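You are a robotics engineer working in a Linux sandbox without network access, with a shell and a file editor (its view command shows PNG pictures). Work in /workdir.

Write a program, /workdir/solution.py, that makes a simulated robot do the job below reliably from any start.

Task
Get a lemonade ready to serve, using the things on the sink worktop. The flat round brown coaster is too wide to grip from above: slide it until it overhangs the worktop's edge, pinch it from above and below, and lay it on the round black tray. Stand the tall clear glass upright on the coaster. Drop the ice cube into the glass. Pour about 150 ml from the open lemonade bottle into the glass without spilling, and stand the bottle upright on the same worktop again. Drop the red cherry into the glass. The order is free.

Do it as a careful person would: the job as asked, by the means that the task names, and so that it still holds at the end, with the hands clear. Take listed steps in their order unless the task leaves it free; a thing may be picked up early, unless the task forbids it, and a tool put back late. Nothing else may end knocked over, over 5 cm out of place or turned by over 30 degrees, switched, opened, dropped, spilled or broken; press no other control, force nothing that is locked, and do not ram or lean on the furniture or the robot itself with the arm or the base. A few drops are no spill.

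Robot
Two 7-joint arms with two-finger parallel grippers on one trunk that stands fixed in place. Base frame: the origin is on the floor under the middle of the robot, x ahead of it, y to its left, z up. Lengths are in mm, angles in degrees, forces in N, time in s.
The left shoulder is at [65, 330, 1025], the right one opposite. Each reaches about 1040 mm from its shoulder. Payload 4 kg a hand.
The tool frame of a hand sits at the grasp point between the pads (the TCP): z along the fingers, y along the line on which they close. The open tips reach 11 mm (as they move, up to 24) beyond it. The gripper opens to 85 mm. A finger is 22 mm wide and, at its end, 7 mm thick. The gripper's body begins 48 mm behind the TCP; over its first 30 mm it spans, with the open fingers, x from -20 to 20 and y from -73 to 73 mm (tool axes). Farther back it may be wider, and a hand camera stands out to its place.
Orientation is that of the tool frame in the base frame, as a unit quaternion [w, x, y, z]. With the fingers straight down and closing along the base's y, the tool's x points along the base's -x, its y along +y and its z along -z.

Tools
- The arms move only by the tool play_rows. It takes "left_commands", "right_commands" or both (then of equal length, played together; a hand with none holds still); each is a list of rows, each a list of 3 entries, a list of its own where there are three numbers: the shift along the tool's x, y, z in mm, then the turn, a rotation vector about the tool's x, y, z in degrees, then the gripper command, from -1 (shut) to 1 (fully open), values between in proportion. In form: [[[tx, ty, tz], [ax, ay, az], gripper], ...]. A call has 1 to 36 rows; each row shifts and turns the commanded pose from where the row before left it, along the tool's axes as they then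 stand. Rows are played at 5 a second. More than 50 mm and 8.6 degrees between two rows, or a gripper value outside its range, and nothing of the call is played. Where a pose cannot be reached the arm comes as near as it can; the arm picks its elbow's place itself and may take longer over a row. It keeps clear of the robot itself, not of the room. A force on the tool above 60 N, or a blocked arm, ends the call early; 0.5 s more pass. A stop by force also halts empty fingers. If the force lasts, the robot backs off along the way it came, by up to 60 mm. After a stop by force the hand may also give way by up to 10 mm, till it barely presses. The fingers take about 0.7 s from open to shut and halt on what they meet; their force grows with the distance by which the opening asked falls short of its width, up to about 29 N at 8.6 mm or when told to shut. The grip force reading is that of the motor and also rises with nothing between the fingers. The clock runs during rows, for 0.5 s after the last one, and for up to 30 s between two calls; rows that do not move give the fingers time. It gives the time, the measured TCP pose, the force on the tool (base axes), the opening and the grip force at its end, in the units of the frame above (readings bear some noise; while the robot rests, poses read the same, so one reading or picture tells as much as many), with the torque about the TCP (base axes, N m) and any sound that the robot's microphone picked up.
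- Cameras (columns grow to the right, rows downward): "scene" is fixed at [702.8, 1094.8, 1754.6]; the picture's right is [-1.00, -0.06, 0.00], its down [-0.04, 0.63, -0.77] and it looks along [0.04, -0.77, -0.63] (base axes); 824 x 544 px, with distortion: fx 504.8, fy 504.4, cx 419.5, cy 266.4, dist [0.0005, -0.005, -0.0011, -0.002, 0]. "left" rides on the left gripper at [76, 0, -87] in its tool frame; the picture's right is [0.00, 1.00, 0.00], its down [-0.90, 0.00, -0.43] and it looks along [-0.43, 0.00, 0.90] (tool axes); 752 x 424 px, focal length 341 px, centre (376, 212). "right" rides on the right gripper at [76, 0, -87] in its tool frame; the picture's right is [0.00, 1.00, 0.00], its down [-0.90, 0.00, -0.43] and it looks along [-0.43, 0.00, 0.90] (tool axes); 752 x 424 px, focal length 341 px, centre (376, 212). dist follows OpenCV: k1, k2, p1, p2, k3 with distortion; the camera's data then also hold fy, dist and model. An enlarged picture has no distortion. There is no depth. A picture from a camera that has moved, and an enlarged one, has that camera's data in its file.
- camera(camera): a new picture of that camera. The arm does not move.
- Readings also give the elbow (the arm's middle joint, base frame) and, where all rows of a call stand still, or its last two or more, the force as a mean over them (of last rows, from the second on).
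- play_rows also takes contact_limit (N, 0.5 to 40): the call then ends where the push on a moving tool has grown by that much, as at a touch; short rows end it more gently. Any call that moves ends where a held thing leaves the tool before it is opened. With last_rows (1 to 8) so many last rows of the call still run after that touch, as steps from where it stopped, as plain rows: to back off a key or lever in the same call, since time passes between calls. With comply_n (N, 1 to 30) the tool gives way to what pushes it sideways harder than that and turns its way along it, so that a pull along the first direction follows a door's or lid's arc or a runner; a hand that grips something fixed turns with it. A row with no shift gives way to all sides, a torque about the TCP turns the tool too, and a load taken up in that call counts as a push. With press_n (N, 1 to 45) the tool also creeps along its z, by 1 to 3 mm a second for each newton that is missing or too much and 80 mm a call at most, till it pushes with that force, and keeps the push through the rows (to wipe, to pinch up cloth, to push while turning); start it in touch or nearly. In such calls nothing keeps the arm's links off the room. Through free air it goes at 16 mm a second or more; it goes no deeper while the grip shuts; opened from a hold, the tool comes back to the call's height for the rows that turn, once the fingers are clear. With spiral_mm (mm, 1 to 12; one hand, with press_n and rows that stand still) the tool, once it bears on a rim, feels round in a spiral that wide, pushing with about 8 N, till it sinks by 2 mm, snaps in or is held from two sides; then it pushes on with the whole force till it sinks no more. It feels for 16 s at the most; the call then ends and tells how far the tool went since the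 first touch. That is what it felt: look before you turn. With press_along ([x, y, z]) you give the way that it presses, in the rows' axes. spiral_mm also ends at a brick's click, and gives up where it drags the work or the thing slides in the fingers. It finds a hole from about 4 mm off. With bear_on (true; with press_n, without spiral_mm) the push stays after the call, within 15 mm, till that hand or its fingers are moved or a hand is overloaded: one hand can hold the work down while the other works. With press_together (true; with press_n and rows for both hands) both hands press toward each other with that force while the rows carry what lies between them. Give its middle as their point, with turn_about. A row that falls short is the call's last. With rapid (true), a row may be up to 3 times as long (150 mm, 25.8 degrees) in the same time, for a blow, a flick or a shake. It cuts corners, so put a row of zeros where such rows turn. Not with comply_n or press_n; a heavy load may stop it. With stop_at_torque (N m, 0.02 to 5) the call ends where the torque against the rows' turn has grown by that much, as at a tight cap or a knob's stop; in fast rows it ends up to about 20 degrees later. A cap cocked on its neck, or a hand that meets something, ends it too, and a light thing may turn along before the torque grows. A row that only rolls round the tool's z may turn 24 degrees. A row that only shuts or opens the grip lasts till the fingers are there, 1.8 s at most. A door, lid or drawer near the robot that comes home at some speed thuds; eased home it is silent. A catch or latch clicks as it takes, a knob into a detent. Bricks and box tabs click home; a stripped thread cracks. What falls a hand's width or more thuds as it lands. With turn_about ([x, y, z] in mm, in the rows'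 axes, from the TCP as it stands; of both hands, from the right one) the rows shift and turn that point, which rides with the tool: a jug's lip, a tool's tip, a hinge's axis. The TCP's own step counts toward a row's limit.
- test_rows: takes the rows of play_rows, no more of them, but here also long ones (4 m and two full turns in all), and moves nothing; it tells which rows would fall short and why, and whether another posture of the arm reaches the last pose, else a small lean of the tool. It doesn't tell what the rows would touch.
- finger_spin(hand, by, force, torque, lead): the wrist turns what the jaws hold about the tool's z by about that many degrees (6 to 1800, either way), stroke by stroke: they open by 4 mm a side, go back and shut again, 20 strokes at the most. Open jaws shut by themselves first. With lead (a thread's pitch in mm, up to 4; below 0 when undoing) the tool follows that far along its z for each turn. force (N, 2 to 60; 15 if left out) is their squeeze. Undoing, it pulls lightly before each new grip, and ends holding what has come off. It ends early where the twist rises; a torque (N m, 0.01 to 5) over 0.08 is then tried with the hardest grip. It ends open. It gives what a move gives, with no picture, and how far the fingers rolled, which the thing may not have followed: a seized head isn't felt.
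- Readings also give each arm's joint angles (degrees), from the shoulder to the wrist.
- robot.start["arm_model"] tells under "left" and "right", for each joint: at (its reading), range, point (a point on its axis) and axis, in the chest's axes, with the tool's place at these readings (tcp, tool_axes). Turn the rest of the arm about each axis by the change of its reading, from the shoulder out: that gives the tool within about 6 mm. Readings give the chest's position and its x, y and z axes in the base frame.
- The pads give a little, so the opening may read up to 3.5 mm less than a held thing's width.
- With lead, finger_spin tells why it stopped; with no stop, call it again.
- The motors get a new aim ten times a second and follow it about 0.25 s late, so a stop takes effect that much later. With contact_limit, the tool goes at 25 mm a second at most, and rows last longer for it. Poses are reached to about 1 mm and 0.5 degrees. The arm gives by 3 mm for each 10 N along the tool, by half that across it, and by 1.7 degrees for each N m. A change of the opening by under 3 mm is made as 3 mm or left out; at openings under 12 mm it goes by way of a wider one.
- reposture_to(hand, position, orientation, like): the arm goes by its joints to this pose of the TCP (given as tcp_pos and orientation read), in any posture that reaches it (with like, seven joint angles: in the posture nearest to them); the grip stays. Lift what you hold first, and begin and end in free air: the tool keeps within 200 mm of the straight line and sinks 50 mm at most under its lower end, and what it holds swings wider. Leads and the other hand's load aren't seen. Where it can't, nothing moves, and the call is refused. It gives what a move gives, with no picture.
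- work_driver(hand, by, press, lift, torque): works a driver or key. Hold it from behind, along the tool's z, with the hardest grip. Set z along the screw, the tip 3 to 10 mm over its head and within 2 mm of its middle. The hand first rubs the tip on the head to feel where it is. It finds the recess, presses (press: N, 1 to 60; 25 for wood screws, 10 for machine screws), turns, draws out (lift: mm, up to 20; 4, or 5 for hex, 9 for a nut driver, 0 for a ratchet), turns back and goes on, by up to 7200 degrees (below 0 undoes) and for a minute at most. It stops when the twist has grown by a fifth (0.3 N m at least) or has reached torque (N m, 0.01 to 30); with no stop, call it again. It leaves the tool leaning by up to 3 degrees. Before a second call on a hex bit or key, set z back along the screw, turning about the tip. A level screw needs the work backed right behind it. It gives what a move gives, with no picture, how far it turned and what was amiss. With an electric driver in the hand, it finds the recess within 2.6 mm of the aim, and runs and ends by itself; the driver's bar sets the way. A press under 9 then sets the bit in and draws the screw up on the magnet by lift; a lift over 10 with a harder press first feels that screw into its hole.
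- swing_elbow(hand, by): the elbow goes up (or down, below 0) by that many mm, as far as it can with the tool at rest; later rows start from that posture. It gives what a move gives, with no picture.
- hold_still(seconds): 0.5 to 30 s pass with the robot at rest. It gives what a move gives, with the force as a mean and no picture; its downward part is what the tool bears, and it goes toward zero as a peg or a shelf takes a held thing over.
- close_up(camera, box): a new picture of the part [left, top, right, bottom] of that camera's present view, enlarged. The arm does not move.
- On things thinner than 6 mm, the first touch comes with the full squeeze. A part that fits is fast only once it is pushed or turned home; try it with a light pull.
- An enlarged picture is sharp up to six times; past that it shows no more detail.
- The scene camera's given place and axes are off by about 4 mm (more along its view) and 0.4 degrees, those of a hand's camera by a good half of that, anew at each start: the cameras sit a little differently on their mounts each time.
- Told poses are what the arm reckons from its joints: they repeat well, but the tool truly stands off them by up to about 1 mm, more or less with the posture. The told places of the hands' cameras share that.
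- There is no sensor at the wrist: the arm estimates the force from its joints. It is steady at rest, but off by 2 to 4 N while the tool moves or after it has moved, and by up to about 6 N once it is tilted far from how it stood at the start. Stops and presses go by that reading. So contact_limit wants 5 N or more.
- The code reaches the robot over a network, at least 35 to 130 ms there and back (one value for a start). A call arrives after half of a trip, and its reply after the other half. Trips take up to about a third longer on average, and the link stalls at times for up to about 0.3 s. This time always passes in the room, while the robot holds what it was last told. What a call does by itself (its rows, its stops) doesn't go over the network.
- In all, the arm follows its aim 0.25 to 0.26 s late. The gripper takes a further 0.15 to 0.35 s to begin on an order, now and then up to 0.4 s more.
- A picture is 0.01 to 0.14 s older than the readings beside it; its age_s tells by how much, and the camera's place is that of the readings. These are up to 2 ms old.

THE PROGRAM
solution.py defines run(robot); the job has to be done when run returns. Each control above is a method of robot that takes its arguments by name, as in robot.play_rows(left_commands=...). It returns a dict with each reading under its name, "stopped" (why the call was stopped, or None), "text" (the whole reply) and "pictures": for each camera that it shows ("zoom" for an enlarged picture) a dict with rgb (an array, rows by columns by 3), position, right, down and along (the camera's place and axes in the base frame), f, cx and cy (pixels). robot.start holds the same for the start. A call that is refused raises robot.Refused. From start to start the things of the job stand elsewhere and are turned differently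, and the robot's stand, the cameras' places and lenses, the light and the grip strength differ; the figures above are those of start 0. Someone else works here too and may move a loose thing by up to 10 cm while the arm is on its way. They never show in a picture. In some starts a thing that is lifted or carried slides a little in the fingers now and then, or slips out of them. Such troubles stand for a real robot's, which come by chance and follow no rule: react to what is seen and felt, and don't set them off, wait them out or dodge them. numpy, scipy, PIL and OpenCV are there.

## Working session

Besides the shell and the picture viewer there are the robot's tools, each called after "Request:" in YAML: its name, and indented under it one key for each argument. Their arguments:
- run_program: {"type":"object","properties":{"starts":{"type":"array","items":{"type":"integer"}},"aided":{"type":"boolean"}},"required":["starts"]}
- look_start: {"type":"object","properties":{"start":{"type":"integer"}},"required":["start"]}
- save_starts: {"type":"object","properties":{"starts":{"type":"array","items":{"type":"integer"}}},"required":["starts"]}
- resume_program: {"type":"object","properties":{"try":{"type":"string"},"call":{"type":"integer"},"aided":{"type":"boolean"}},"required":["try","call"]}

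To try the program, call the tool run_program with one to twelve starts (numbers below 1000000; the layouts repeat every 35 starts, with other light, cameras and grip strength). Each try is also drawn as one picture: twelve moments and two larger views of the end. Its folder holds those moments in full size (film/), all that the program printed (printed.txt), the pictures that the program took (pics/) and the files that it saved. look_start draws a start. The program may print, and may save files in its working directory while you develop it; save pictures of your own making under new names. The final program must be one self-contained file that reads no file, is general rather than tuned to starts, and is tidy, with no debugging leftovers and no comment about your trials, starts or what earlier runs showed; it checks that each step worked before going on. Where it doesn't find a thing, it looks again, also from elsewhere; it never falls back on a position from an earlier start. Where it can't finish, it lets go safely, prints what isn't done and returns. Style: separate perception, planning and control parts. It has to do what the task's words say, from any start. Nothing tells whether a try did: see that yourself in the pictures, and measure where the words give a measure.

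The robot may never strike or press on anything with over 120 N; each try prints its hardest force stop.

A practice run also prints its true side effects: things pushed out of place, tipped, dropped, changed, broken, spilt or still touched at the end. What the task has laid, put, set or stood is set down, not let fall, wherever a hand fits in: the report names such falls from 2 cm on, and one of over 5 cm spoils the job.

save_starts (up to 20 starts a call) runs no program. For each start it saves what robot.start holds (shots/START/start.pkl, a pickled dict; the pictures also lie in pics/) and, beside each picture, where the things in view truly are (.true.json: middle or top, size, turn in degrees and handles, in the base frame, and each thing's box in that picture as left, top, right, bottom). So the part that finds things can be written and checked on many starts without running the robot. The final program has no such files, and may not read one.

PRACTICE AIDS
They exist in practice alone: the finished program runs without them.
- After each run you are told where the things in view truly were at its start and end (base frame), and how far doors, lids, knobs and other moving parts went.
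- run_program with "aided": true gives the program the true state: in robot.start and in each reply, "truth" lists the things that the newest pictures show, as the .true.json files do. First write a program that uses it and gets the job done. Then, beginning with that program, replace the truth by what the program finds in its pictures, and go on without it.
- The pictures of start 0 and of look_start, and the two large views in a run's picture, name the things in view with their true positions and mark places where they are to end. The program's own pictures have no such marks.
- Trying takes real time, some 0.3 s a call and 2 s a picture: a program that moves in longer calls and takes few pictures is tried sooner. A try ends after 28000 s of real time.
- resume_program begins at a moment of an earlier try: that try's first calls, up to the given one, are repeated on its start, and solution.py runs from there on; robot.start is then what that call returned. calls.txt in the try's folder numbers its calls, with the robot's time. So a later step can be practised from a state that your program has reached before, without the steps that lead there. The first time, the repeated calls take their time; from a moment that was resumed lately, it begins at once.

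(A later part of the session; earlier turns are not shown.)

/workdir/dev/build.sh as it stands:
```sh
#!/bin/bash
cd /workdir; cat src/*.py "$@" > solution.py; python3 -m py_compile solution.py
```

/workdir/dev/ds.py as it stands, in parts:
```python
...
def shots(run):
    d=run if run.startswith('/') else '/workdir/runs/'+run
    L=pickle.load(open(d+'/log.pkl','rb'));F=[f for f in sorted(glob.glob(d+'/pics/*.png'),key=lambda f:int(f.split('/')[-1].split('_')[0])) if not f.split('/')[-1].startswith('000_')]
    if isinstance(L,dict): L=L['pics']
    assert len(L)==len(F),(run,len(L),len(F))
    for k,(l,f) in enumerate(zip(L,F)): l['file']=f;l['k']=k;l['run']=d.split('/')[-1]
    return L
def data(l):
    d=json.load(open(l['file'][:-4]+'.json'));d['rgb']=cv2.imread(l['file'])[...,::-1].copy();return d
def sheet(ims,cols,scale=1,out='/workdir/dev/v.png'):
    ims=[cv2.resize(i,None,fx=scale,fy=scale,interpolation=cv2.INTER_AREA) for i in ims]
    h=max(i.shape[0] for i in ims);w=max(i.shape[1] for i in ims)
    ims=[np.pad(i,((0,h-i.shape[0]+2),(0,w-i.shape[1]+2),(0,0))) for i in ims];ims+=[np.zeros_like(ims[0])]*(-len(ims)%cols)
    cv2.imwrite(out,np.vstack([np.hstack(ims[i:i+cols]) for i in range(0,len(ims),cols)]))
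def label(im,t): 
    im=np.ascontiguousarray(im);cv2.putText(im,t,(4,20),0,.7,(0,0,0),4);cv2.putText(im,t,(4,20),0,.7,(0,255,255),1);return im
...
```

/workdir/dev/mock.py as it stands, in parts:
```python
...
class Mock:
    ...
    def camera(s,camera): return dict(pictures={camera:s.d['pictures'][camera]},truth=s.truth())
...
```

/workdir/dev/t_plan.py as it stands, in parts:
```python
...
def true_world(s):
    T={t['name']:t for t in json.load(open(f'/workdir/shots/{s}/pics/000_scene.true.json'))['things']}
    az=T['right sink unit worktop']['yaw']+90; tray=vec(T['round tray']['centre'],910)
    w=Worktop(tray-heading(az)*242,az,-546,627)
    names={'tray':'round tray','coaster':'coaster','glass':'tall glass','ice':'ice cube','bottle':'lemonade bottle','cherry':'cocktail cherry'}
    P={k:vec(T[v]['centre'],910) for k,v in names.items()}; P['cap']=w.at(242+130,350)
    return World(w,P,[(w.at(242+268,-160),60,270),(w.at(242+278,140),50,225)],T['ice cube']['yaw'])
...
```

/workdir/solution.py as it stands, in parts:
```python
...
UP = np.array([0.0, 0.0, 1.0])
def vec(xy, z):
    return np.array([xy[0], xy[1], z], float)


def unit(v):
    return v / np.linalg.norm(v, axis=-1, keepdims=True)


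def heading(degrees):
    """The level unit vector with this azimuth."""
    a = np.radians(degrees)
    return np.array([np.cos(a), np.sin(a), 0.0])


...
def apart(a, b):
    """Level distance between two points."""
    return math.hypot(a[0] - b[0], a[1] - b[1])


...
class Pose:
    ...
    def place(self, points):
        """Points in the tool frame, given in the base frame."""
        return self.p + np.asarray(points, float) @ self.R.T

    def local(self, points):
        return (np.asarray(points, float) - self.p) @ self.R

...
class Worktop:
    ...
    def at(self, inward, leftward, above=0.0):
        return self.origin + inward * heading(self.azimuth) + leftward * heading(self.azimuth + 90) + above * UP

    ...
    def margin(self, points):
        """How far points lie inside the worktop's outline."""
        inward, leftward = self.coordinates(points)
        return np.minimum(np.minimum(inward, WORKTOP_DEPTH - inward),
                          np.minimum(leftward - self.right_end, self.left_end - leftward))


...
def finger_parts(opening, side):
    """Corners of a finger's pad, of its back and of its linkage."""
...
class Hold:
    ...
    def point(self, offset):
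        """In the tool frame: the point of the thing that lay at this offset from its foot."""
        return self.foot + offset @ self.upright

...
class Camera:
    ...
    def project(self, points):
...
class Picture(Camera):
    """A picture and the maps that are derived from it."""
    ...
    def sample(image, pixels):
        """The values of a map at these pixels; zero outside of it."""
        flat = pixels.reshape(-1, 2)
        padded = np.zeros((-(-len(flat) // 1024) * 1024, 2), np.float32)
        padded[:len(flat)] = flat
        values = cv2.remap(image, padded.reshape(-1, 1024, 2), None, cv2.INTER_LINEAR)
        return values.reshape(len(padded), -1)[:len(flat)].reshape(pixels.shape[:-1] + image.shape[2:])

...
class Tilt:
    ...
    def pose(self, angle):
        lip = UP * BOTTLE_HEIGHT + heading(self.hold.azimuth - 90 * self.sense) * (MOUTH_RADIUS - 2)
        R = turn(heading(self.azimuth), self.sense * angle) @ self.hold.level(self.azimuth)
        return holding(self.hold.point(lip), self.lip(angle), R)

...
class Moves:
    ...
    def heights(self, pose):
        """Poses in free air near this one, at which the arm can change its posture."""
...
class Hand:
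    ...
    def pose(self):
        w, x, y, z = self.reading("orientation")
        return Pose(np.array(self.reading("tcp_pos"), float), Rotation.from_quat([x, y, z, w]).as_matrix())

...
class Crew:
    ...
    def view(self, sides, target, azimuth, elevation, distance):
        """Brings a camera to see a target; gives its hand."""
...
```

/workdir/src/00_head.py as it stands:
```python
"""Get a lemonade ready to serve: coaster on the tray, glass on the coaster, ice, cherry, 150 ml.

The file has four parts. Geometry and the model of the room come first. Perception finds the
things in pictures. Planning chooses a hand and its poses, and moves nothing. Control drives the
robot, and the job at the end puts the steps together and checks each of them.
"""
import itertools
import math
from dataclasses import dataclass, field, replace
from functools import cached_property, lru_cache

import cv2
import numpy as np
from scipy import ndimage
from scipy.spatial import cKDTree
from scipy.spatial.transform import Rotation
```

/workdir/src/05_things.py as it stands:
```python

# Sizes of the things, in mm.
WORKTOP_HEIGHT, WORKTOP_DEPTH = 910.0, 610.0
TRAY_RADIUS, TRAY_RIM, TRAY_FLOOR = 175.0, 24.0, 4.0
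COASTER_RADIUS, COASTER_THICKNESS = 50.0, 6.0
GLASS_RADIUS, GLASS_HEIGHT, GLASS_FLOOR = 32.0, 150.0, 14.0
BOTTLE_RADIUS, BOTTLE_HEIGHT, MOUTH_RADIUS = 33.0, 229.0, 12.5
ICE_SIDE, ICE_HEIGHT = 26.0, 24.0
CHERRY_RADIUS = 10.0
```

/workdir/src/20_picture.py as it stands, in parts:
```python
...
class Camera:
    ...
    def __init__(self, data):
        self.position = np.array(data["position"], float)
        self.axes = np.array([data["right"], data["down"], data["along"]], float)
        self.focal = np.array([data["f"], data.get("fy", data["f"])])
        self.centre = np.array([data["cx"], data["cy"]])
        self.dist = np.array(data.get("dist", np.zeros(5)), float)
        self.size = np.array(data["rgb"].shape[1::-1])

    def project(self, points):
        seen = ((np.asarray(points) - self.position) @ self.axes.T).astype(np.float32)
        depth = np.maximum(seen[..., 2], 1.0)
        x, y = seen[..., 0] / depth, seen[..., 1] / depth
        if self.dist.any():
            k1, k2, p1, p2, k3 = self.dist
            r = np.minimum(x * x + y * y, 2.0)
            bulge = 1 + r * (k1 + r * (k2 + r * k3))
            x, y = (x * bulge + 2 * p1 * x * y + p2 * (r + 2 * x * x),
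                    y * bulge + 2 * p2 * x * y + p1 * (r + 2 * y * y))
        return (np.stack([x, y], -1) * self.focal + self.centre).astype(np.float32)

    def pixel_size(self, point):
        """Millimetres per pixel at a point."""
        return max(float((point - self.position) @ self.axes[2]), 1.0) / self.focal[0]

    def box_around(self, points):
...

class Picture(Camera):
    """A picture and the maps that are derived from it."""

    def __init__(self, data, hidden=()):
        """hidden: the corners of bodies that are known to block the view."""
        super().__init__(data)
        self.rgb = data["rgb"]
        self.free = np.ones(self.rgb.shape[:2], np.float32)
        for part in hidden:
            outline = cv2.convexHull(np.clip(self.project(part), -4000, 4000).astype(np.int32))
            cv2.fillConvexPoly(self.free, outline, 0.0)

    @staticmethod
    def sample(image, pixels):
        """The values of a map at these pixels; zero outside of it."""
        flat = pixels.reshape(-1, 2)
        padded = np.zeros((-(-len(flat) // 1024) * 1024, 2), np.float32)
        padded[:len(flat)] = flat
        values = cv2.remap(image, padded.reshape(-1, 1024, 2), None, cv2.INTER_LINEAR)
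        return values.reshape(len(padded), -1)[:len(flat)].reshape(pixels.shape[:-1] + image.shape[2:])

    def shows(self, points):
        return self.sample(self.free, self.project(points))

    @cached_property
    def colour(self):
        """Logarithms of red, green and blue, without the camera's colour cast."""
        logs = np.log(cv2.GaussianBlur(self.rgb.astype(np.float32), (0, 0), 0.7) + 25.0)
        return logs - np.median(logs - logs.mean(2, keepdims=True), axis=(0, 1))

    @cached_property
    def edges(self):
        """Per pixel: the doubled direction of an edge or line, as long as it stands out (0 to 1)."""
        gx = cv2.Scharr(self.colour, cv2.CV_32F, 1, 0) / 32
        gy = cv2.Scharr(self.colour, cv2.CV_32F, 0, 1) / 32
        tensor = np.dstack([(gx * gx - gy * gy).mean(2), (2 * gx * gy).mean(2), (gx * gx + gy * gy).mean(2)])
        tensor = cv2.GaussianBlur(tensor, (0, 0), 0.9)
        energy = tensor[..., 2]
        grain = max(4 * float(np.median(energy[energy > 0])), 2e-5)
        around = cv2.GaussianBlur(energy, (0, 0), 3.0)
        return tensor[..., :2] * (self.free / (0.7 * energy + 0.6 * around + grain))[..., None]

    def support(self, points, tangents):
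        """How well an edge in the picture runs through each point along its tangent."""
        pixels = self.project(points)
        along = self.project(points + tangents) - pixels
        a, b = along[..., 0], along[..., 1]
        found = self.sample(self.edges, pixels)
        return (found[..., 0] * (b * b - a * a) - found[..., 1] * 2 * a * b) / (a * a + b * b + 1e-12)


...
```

View /workdir/dev/m0.png

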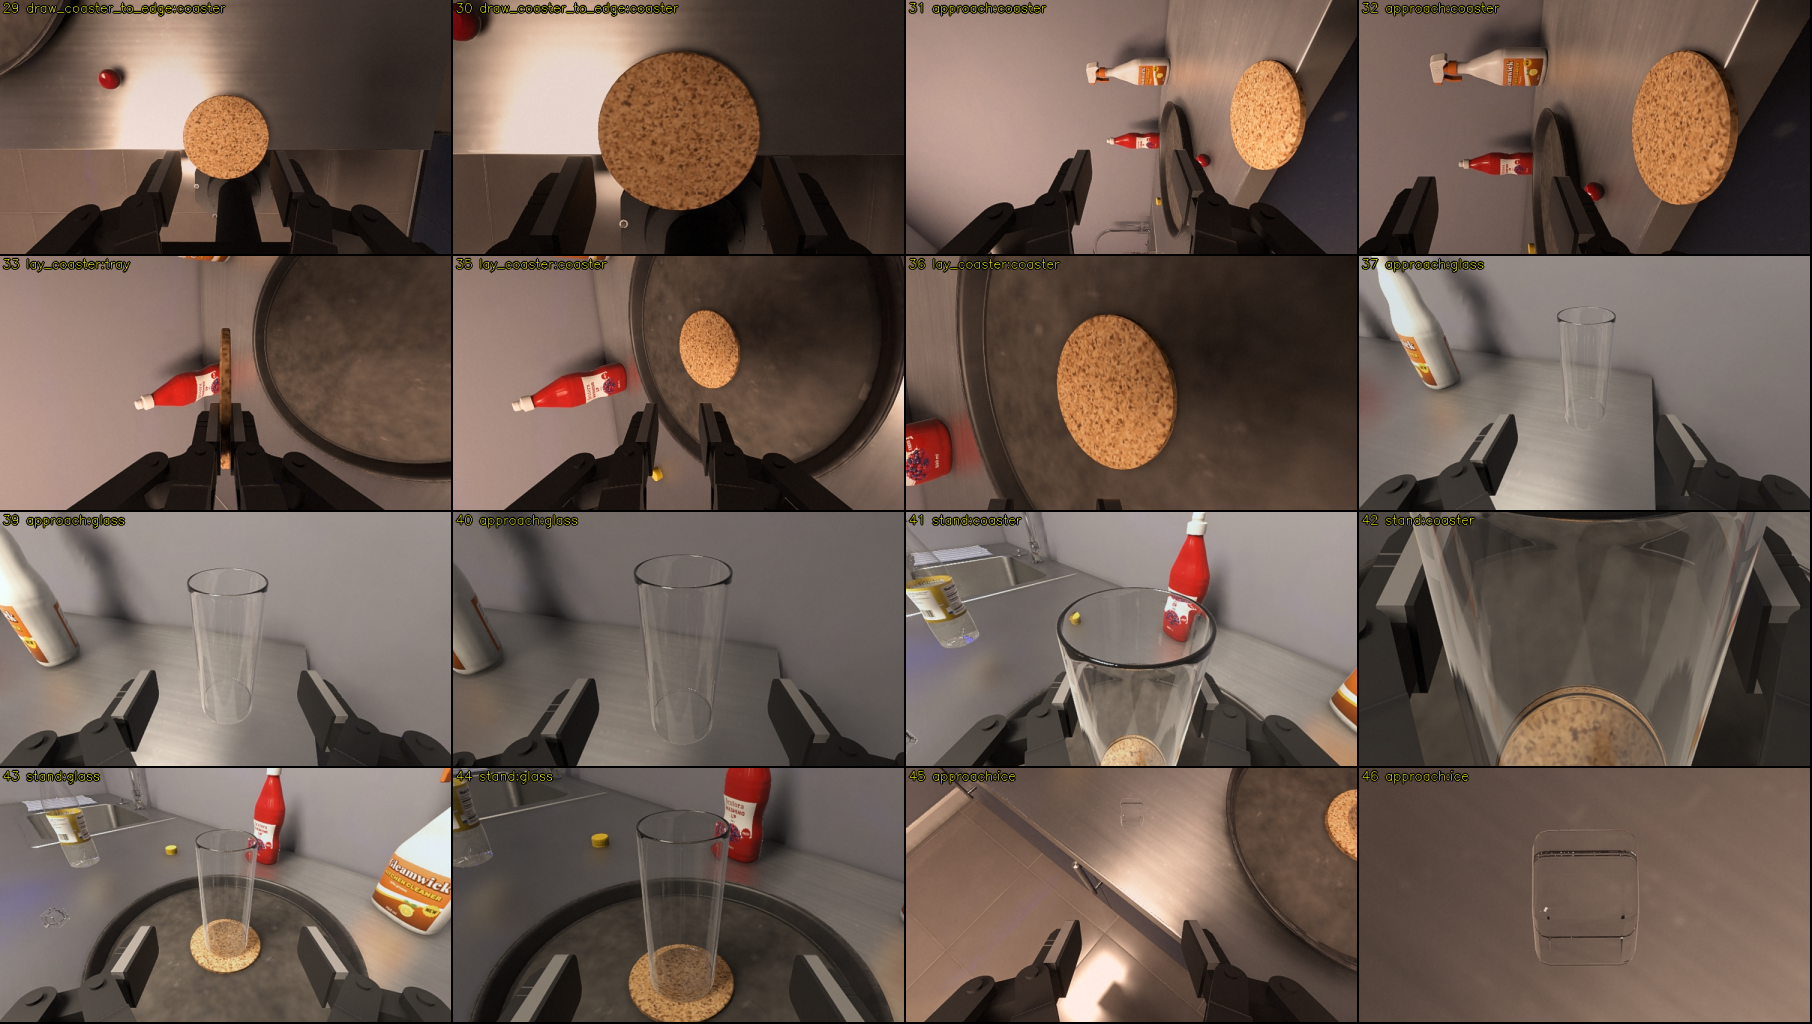

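View /workdir/dev/m1.png

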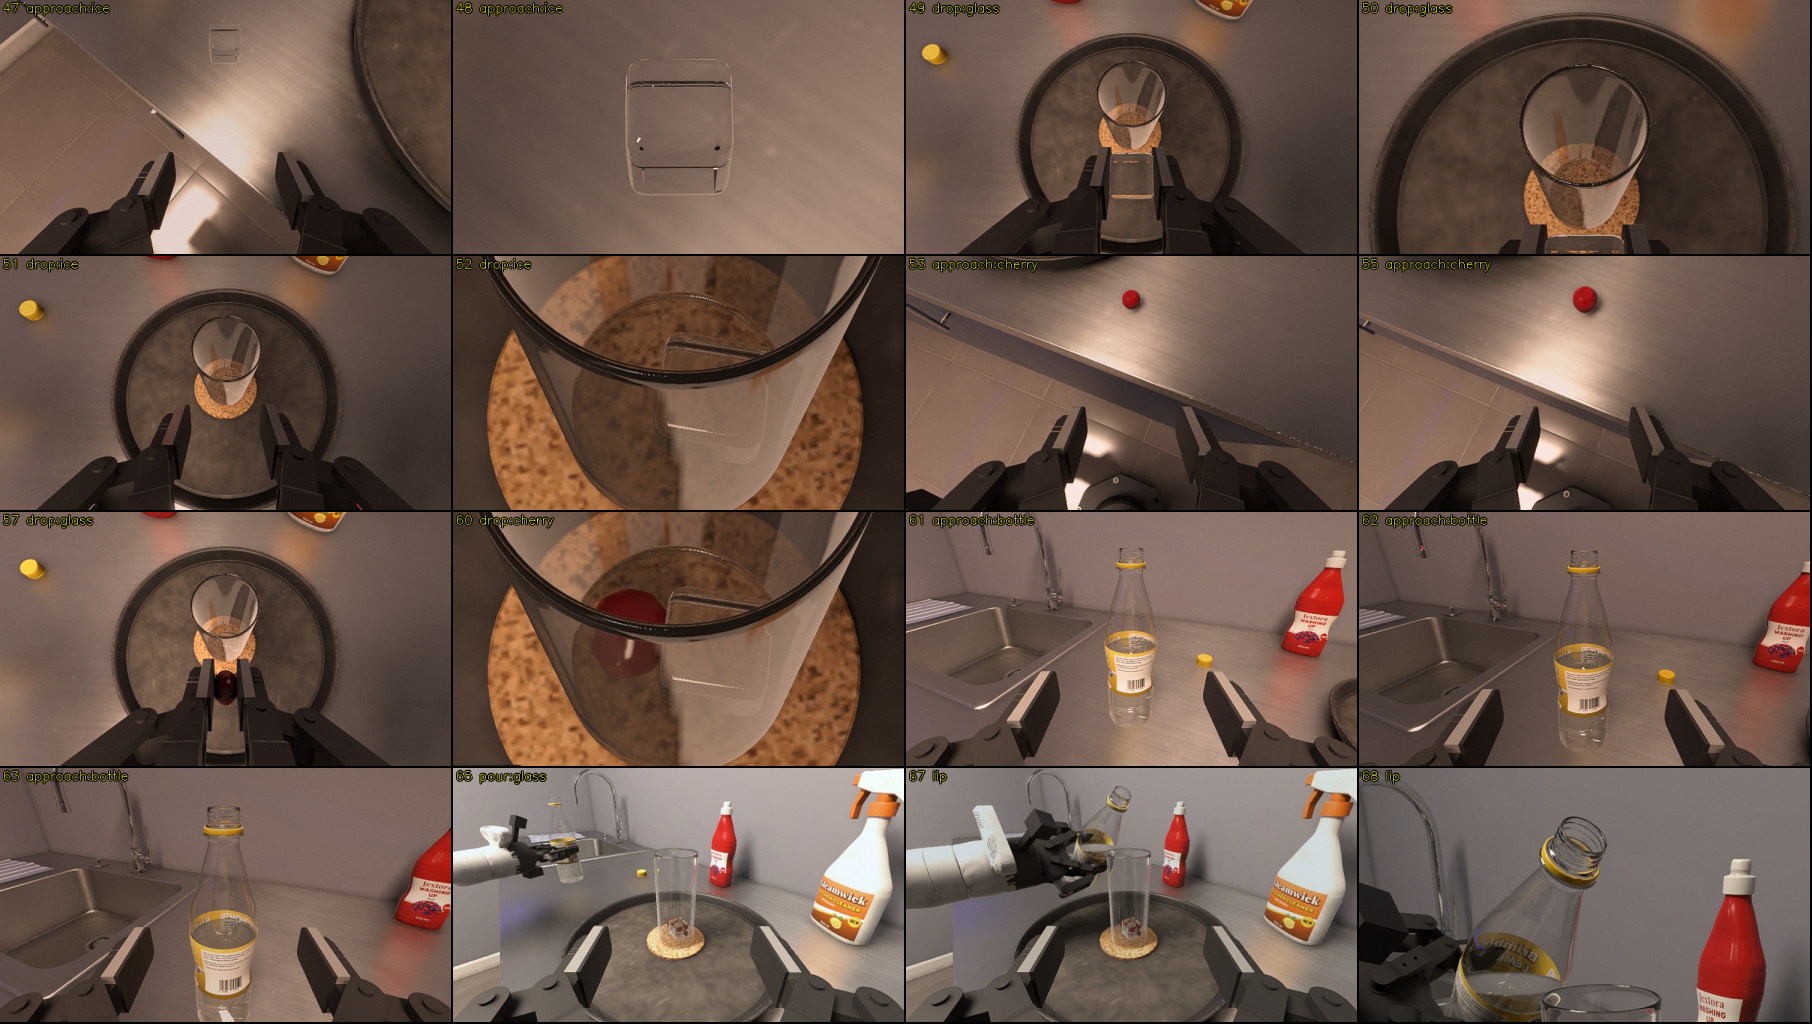

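```bash
cd /workdir && export OMP_NUM_THREADS=1 && cat > dev/t_prof.py <<'E'
import sys;sys.path.insert(0,'dev')
from ds import *
from solution import *
ims=[]
for run,tag,name in [('009_start6','approach:bottle','bottle'),('009_start17','approach:bottle','bottle'),('009_start6','approach:glass','glass'),('009_start1','approach:glass','glass')]:
    l=[l for l in shots(run) if l['tag']==tag and l['tool']=='close_up'][-1 if name=='glass' else 0];P=Picture(data(l));c=vec(l['truth'][name]['centre'],910)
    t=unit(vec(P.position-c,0));s=np.cross(UP,t)
    b,z=np.meshgrid(np.arange(-45,45,.25),np.arange(250,-10,-.25))
    # unroll onto the near surface of a cylinder of the label's radius and onto the axis plane
    for r in (0,31):
        a=np.sqrt(np.maximum(r*r-b*b,0))
        im=P.sample(P.rgb,P.project(c+b[...,None]*s+a[...,None]*t+z[...,None]*UP))[...,::-1].copy()
        im=np.clip(im*(130/np.median(im[im>0])),0,255).astype(np.uint8)
        for h in range(0,250,10): cv2.line(im,(0,(250-h)*4),(12 if h%50 else 30,(250-h)*4),(0,255,0),1)
        for x in range(-40,41,10): cv2.line(im,(180+4*x,0),(180+4*x,14),(0,255,0),1)
        if r==0 or name=='bottle': ims.append(im)
sheet(ims,6,.85)
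E
python3 dev/t_prof.py
```

```text
(no output)
```

View /workdir/dev/v.png

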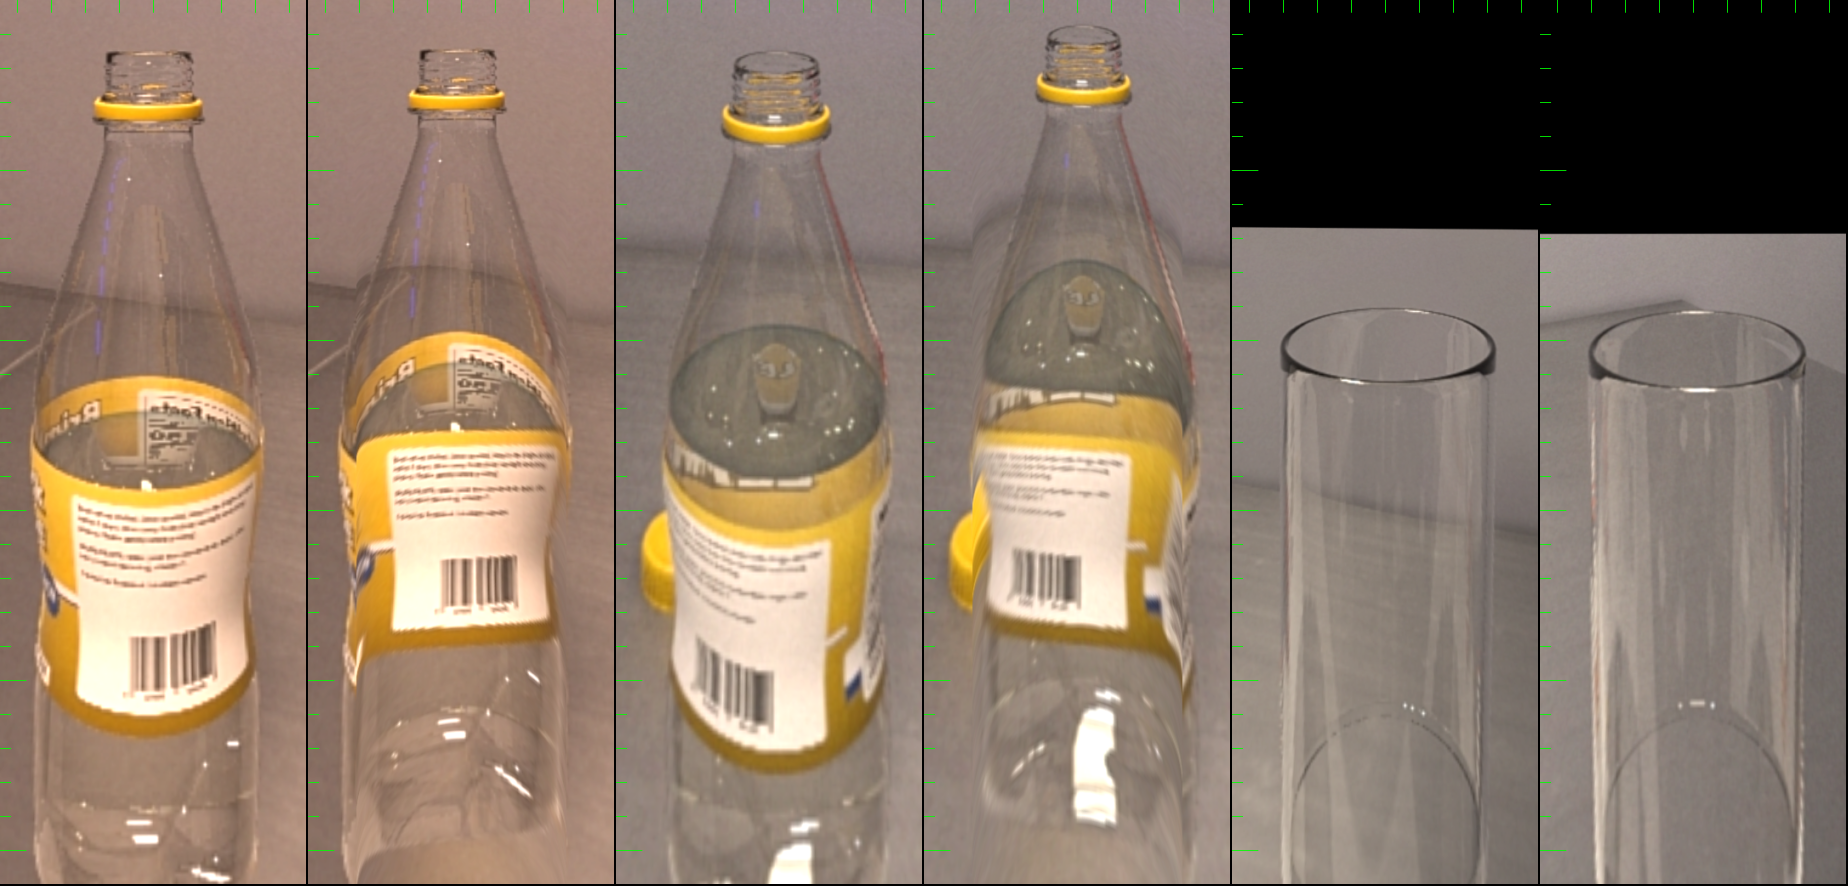

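```bash
cd /workdir && python3 - <<'E'
import re
s=open('src/20_picture.py').read()
head=s[:s.index('class Picture(Camera):')]
head=head.replace('''        seen = ((np.asarray(points) - self.position) @ self.axes.T).astype(np.float32)
''','''        offsets = (np.asarray(points) - self.position).astype(np.float32)
        seen = (offsets.reshape(-1, 3) @ self.axes.T.astype(np.float32)).reshape(offsets.shape)
''').replace('''        return (np.stack([x, y], -1) * self.focal + self.centre).astype(np.float32)
''','''        (fx, fy), (cx, cy) = self.focal, self.centre
        return np.stack([x * fx + cx, y * fy + cy], -1)
''').replace('''        self.focal = np.array([data["f"], data.get("fy", data["f"])])
        self.centre = np.array([data["cx"], data["cy"]])
        self.dist = np.array(data.get("dist", np.zeros(5)), float)
''','''        self.focal = np.float32([data["f"], data.get("fy", data["f"])])
        self.centre = np.float32([data["cx"], data["cy"]])
        self.dist = np.float32(data.get("dist", np.zeros(5)))
''').replace('''    def pixel_size(self, point):
        """Millimetres per pixel at a point."""
        return max(float((point - self.position) @ self.axes[2]), 1.0) / self.focal[0]
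''','''    def pixel_size(self, points):
        """Millimetres per pixel at points."""
        return np.maximum((points - self.position) @ self.axes[2], 1.0) / self.focal[0]

    def in_frame(self, pose):
        """The same view, with the camera's place given in another frame."""
        other = copy.copy(self)
        other.position, other.axes = pose.local(self.position), self.axes @ pose.R
        return other
''')
body='''class Picture(Camera):
    """A picture and the maps that are derived from it."""

    def __init__(self, data, hidden=()):
        """hidden: the corners of bodies that are known to block the view."""
        super().__init__(data)
        self.colour = np.log(cv2.GaussianBlur(data["rgb"].astype(np.float32), (0, 0), 0.7) + 25.0)
        self.free = np.ones(self.colour.shape[:2], np.float32)
        self.edge_maps = {}
        for part in hidden:
            outline = cv2.convexHull(np.clip(self.project(part), -4000, 4000).astype(np.int32))
            cv2.fillConvexPoly(self.free, outline, 0.0)

    @staticmethod
    def sample(image, pixels):
        """The values of a map at these pixels; zero outside of it."""
        flat = pixels.reshape(-1, 2)
        padded = np.zeros((-(-len(flat) // 1024) * 1024, 2), np.float32)
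        padded[:len(flat)] = flat
        values = cv2.remap(image, padded.reshape(-1, 1024, 2), None, cv2.INTER_LINEAR)
        return values.reshape(len(padded), -1)[:len(flat)].reshape(pixels.shape[:-1] + image.shape[2:])

    def shows(self, points):
        return self.sample(self.free, self.project(points))

    def tint(self, points, weights):
        """A weighted sum of the logarithms of red, green and blue at the points, and whether they are in view."""
        pixels = self.project(points)
        return self.sample(self.colour, pixels) @ np.float32(weights), self.sample(self.free, pixels)

    @cached_property
    def gradients(self):
        """Per pixel: the doubled direction of the gradient, and its square."""
        gx, gy = (cv2.Scharr(self.colour, cv2.CV_32F, *order) / 32 for order in ((1, 0), (0, 1)))
        squares = np.dstack([(gx * gx - gy * gy).mean(2), (2 * gx * gy).mean(2), (gx * gx + gy * gy).mean(2)])
        return squares * cv2.erode(self.free, np.ones((5, 5)))[..., None]

    def edges(self, width):
        """Per pixel: the doubled direction of a line within this many pixels, as long as it stands out (0 to 1)."""
        width = 2.0 ** np.clip(round(math.log2(width)), 0, 3)
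        if width not in self.edge_maps:
            near = cv2.GaussianBlur(self.gradients, (0, 0), 0.9 * width)
            energy = near[..., 2]
            grain = max(4 * float(np.median(energy[self.free > 0])), 2e-5) / math.sqrt(width)
            around = cv2.stackBlur(energy, (1 + 14 * int(width),) * 2)
            self.edge_maps[width] = near[..., :2] * (self.free / (0.7 * energy + 0.6 * around + grain))[..., None]
        return self.edge_maps[width]

    def support(self, points, tangents, tolerance=1.0):
        """How well a line in the picture runs along each tangent, within so many mm of its point."""
        pixels = self.project(points)
        along = self.project(points + tangents) - pixels
        a, b = along[..., 0], along[..., 1]
        found = self.sample(self.edges(tolerance / np.median(self.pixel_size(points.reshape(-1, 3)[::7]))), pixels)
        return (found[..., 0] * (b * b - a * a) - found[..., 1] * 2 * a * b) / (a * a + b * b + 1e-12)
'''
open('src/20_picture.py','w').write(head+body)
s=open('src/00_head.py').read().replace('import itertools','import copy\nimport itertools');open('src/00_head.py','w').write(s)
s=open('src/05_things.py').read().replace('33.0, 229.0, 12.5','33.0, 232.0, 12.5');open('src/05_things.py','w').write(s)
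E
cat > src/22_patterns.py <<'E'


def arc(radius, height, count, spread=180.0):
    """Points and tangents of a level circle, so many degrees to either side of the x axis."""
    outward = np.array([heading(spread * ((2 * k + 1) / count - 1)) for k in range(count)])
    return np.stack([outward * radius + UP * height, np.cross(UP, outward)], 1)


def flanks(profile, count):
    """Points and tangents of both sides of a round body with this profile of radii and heights."""
    lines = []
    for (r0, z0), (r1, z1) in zip(profile, profile[1:]):
        for side, share in itertools.product((1, -1), (np.arange(count) + 0.5) / count):
            step = np.array([0.0, side * (r1 - r0), z1 - z0])
            lines.append([np.array([0.0, side * r0, z0]) + share * step, unit(step)])
    return np.array(lines)


def rings(count, *sizes, spread=180.0):
    return np.vstack([arc(radius, height, count, spread)[:, 0] for radius, height in sizes])


def weighted_mean(values, weights):
    return (values * weights).sum(-1) / (weights.sum(-1) + 1e-3)


@dataclass
class Pattern:
    """How a thing looks. Points are given from the middle of its foot, with x toward the camera."""
    lines: np.ndarray             # points and tangents of its edges
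    tint: tuple = None            # the colour by which it stands out, scaled to give about 1
    inside: np.ndarray = None     # points that have this colour
    outside: np.ndarray = None    # points beside it, which have not
    faces: np.ndarray = None      # for a thing that is not round: the normal of the face that shows each edge

    def match(self, picture, places, tolerance):
        """Per place: how well the picture agrees with the pattern (up to 1), and how much of it is in view."""
        toward = unit((picture.position - places) * [1, 1, 0] + 1e-6)
        axes = np.stack([toward, np.cross(UP, toward), np.broadcast_to(UP, toward.shape)], 1)
        if self.faces is not None:
            axes = np.eye(3)
        points = places[:, None] + self.lines[:, 0] @ axes
        facing = 1.0 if self.faces is None else (picture.position - places) @ self.faces.T > 0
        seen = picture.shows(points) * facing
        score = weighted_mean(picture.support(points, self.lines[:, 1] @ axes, tolerance), seen)
        if self.tint:
            within = weighted_mean(*picture.tint(places[:, None] + self.inside @ axes, self.tint))
            beside, shown = picture.tint(places[:, None] + self.outside @ axes, self.tint)
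            usual = weighted_mean(beside, shown)
            contrast = within - usual - weighted_mean(np.abs(beside - usual[:, None]), shown)
            score = (score + np.tanh(contrast) * (shown.mean(1) > 0.3)) / 2
        return score, seen.sum(1) / (seen * 0 + facing).sum(1)

    def score(self, pictures, places, tolerance):
        """The agreement of all pictures that show each place."""
        total, weight = np.zeros((2, len(places)))
        probes = self.lines[::len(self.lines) // 4, 0]
        for picture in pictures:
            in_view = np.flatnonzero(picture.shows(places[:, None] + probes).any(1))
            for part in np.split(in_view, range(2000, len(in_view), 2000)) if len(in_view) else ():
                score, seen = self.match(picture, places[part], tolerance)
                total[part] += score * seen ** 2
                weight[part] += seen ** 2
        return total / (weight + 0.2)


def cube_pattern(yaw):
    """The edges of the ice cube's top and of those of its sides that face the camera."""
    half, lines, faces = ICE_SIDE / 2 - 0.7, [], []
    for quarter, share in itertools.product(range(0, 360, 90), (-0.6, -0.2, 0.2, 0.6)):
        out, along = heading(yaw + quarter), heading(yaw + quarter + 90)
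        rim = half * (out + share * along)
        lines += [[rim + UP * (ICE_HEIGHT - 0.7), along], [rim + UP * 0.7, along],
                  [half * (out + np.sign(share) * along) + UP * (ICE_HEIGHT / 2 + 25 * (abs(share) - 0.4)), UP]]
        faces += [UP, out, out]
    return Pattern(np.array(lines), faces=np.array(faces))


ICE_YAWS = np.arange(0.0, 90.0, 7.5)
PATTERNS = {  # for each thing, one pattern for each way in which it may be turned
    "tray": [Pattern(np.vstack([arc(TRAY_RADIUS - 1, TRAY_RIM, 48)]))],
    "coaster": [Pattern(arc(COASTER_RADIUS, COASTER_THICKNESS - 1, 32), (2.5, 0, -2.5),
                        rings(8, (20, 6), (43, 6)), rings(16, (62, 0)))],
    "glass": [Pattern(np.vstack([arc(31, 148, 40), flanks([(29.5, 15), (30.5, 140)], 8)]))],
    "bottle": [Pattern(np.vstack([arc(32, 60.5, 12, 75), arc(33, 123, 12, 75), arc(15.5, 217, 12, 100),
                                  flanks([(32, 62), (30, 95), (33, 123), (31, 150), (12, 208)], 3)]), (0, 2.5, -2.5),
                       rings(8, (32, 63), (33, 120), (15.5, 217), spread=70),
                       np.vstack([rings(6, (32, 50), (15, 205), spread=60), flanks([(42, 70), (42, 125)], 4)[:, 0]]))],
    "ice": [cube_pattern(yaw) for yaw in ICE_YAWS],
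    "cherry": [Pattern(np.vstack([arc(CHERRY_RADIUS, CHERRY_RADIUS, 12)]), (2.5, -2.5, 0),
                       rings(6, (3, 10), (7, 10)), rings(12, (18, 10)))],
    "cap": [Pattern(np.vstack([arc(16, 16, 12), flanks([(16, 2), (16, 14)], 2)]), (0, 2, -2),
                    rings(6, (6, 16), (13, 14)), rings(12, (32, 8)))],
}


@dataclass
class Sighting:
    score: float
    place: np.ndarray
    variant: int = 0


def grid(centre, reach, step):
    """Points of a level square around a centre, in rows and columns."""
    offsets = np.arange(-round(reach / step), round(reach / step) + 1) * step
    x, y = np.meshgrid(offsets, offsets, indexing="ij")
    return centre + np.stack([x, y, np.zeros_like(x)], -1)


def best_of(patterns, pictures, places, tolerance):
    scores = np.array([pattern.score(pictures, places, tolerance) for pattern in patterns])
    variant, index = np.unravel_index(scores.argmax(), scores.shape)
    return Sighting(float(scores.max()), places[index], int(variant))


def sharpen(patterns, pictures, place, reach, tolerance):
    """The best fit near a place, to a fraction of a millimetre."""
    rough = best_of(patterns, pictures, grid(place, reach, reach / 3).reshape(-1, 3), max(tolerance, reach / 3))
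    if reach > 2.5:
        return sharpen(patterns, pictures, rough.place, reach / 3, tolerance)
    return rough


def candidates(patterns, pictures, places, step, allowed=True, count=5):
    """The likeliest places in a grid."""
    flat, allowed = places.reshape(-1, 3), np.broadcast_to(allowed, places.shape[:2])
    scores = np.full(allowed.shape, -1.0)
    scores[allowed] = np.max([p.score(pictures, flat[allowed.ravel()], 0.7 * step) for p in patterns[::4]], 0)
    peaks = np.flatnonzero((scores == ndimage.maximum_filter(scores, 5)) & allowed)
    return flat[peaks[np.argsort(-scores.ravel()[peaks])[:count]]]
E
cat > dev/t_pat.py <<'E'
import sys,time,glob;sys.path.insert(0,'dev')
from ds import *
from solution import *
from t_plan import true_world
def pic(l):
    hid=[]
    if l['camera'] in l['hands']:
        p,R,w,h,q=l['hands'][l['camera']];pose=Pose(p,R)
        fingers=[finger_parts(w,s) for s in (1,-1)]
        hid=[np.vstack(pair) for parts in fingers for pair in zip(parts,parts[1:3])]+[np.vstack([parts[2],parts[2]-UP*25]) for parts in fingers]
        hid=[pose.place(x) for x in hid]
    return Picture(data(l),hid)
def foot(l,k):
    t=l['truth'][k];return vec(t['centre'],t['foot_top_z'][0] if k!='coaster' else t['centre'][2]-3)
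if __name__=='__main__':
  for run in sys.argv[1:]:
    L=shots(run);S=[l for l in L if l['tag']=='survey' and l['camera']!='scene'];P=[pic(l) for l in S]
    W=true_world(int(run.split('start')[1])%35);w=W.worktop
    G=grid(w.at(300,0),650,6);A=w.margin(G)>-20
    for name in PATTERNS:
        t=time.time();tr=foot(S[-1],name) if name in S[-1]['truth'] else W.places[name]
        C=candidates(PATTERNS[name],P,G,6,A,8);t1=time.time()-t
        F=[sharpen(PATTERNS[name],P,c,6,2.0) for c in C]
        print(run,name,'%.1f %.1fs'%(t1,time.time()-t),' '.join('%.2f(%d)'%(f.score,apart(f.place,tr)) for f in F),np.round(max(F,key=lambda f:f.score).place-tr,1),flush=True)
E
cat > src/24_find.py <<'E'
E
export OMP_NUM_THREADS=1 OPENBLAS_NUM_THREADS=1; dev/build.sh && python3 dev/t_pat.py 009_start1 009_start6
```

```text
009_start1 tray 3.9 4.5s 0.54(6) 0.14(326) 0.13(415) 0.12(506) 0.12(516) 0.11(475) 0.11(370) 0.10(481) [-6.7  2.   0. ]
009_start1 coaster 1.7 1.9s 0.72(0) 0.51(636) 0.25(418) 0.25(781) 0.27(436) 0.22(792) 0.21(762) 0.20(507) [-0.3  0.   0. ]
009_start1 glass 1.9 2.1s 0.78(1) 0.40(513) 0.29(260) 0.25(78) 0.27(311) 0.25(540) 0.21(354) 0.22(458) [-0.7 -1.7  0. ]
009_start1 bottle 2.4 2.6s 0.58(3) 0.24(529) 0.21(553) 0.21(288) 0.13(426) 0.14(363) 0.13(232) 0.13(126) [-3.3  0.3  0. ]
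009_start1 ice 4.1 5.0s 0.42(835) 0.41(585) 0.35(776) 0.31(499) 0.29(1053) 0.27(694) 0.31(968) 0.41(188) [ 521.7 -652.     0. ]
009_start1 cherry 0.8 0.9s 0.78(1) 0.30(438) 0.24(605) 0.23(537) 0.20(398) 0.12(605) 0.18(603) 0.10(381) [ 0.7 -1.3  0. ]
009_start1 cap 1.0 1.1s 0.73(6) 0.23(536) 0.21(506) 0.19(546) 0.15(289) 0.11(611) 0.14(513) 0.12(664) [-6.   0.7  0. ]
009_start6 tray 2.7 3.1s 0.74(0) 0.18(442) 0.14(486) 0.15(82) 0.17(335) 0.14(507) 0.13(374) 0.14(306) [-0.7  0.7  0. ]
009_start6 coaster 1.9 2.1s 0.73(2) 0.54(589) 0.30(686) 0.28(664) 0.28(398) 0.26(698) 0.28(387) 0.26(721) [-2.3  1.7  0. ]
009_start6 glass 1.6 1.7s 0.31(949) 0.39(605) 0.23(2) 0.26(104) 0.24(151) 0.28(283) 0.27(310) 0.19(631) [-37.3 604.    0. ]
009_start6 bottle 2.1 2.3s 0.72(3) 0.21(657) 0.16(245) 0.18(395) 0.15(257) 0.16(170) 0.12(532) 0.09(438) [2.  2.7 0. ]
009_start6 ice 4.3 5.3s 0.42(314) 0.43(696) 0.39(539) 0.39(647) 0.31(459) 0.29(444) 0.36(1) 0.37(409) [ 532.3 -449.7    0. ]
009_start6 cherry 0.9 1.0s 0.85(1) 0.24(432) 0.23(398) 0.25(599) 0.20(612) 0.17(527) 0.19(539) 0.14(465) [-0.7  1.3  0. ]
009_start6 cap 0.9 1.0s 0.84(2) 0.23(533) 0.21(501) 0.19(536) 0.15(607) 0.19(203) 0.14(508) 0.12(318) [0.7 2.7 0. ]
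```

```bash
cd /workdir && export OMP_NUM_THREADS=1 OPENBLAS_NUM_THREADS=1 && cat > dev/t_crop.py <<'E'
import sys;sys.path.insert(0,'dev')
from t_pat import *
name=sys.argv[1];tag=sys.argv[2];half=float(sys.argv[3]);cols=int(sys.argv[4]);N=int(sys.argv[5]);ims=[]
for run in sys.argv[6:]:
    L=shots(run);S=[l for l in L if tag in l['tag'] and l['camera']!='scene'];row=[]
    for l in S:
        P=pic(l);c=np.array((l if name in l['truth'] else L[-1])['truth'][name]['centre'])
        u=P.project(c[None])[0];h=half/P.pixel_size(c)
        if not (-h/2<u[0]<752+h/2 and -h/2<u[1]<424+h/2) or P.pixel_size(c)<.01: continue
        s=N/2/h;M=np.array([[s,0,N/2-s*u[0]],[0,s,N/2-s*u[1]]])
        row.append(label(cv2.warpAffine(cv2.imread(l['file']),M,(N,N),flags=cv2.INTER_CUBIC),'%s:%d'%(run.split('start')[1],l['k'])))
    ims+=(row+[np.zeros((N,N,3),np.uint8)]*cols)[:cols]
sheet(ims,cols)
E
python3 dev/t_crop.py ice survey 40 8 200 009_start1 009_start4 009_start6 009_start17; cp dev/v.png dev/m0.png;  python3 dev/ds.py 009_start6 3 0.7 1 3 5 7 9 11 8 10 12
```

```text
(no output)
```

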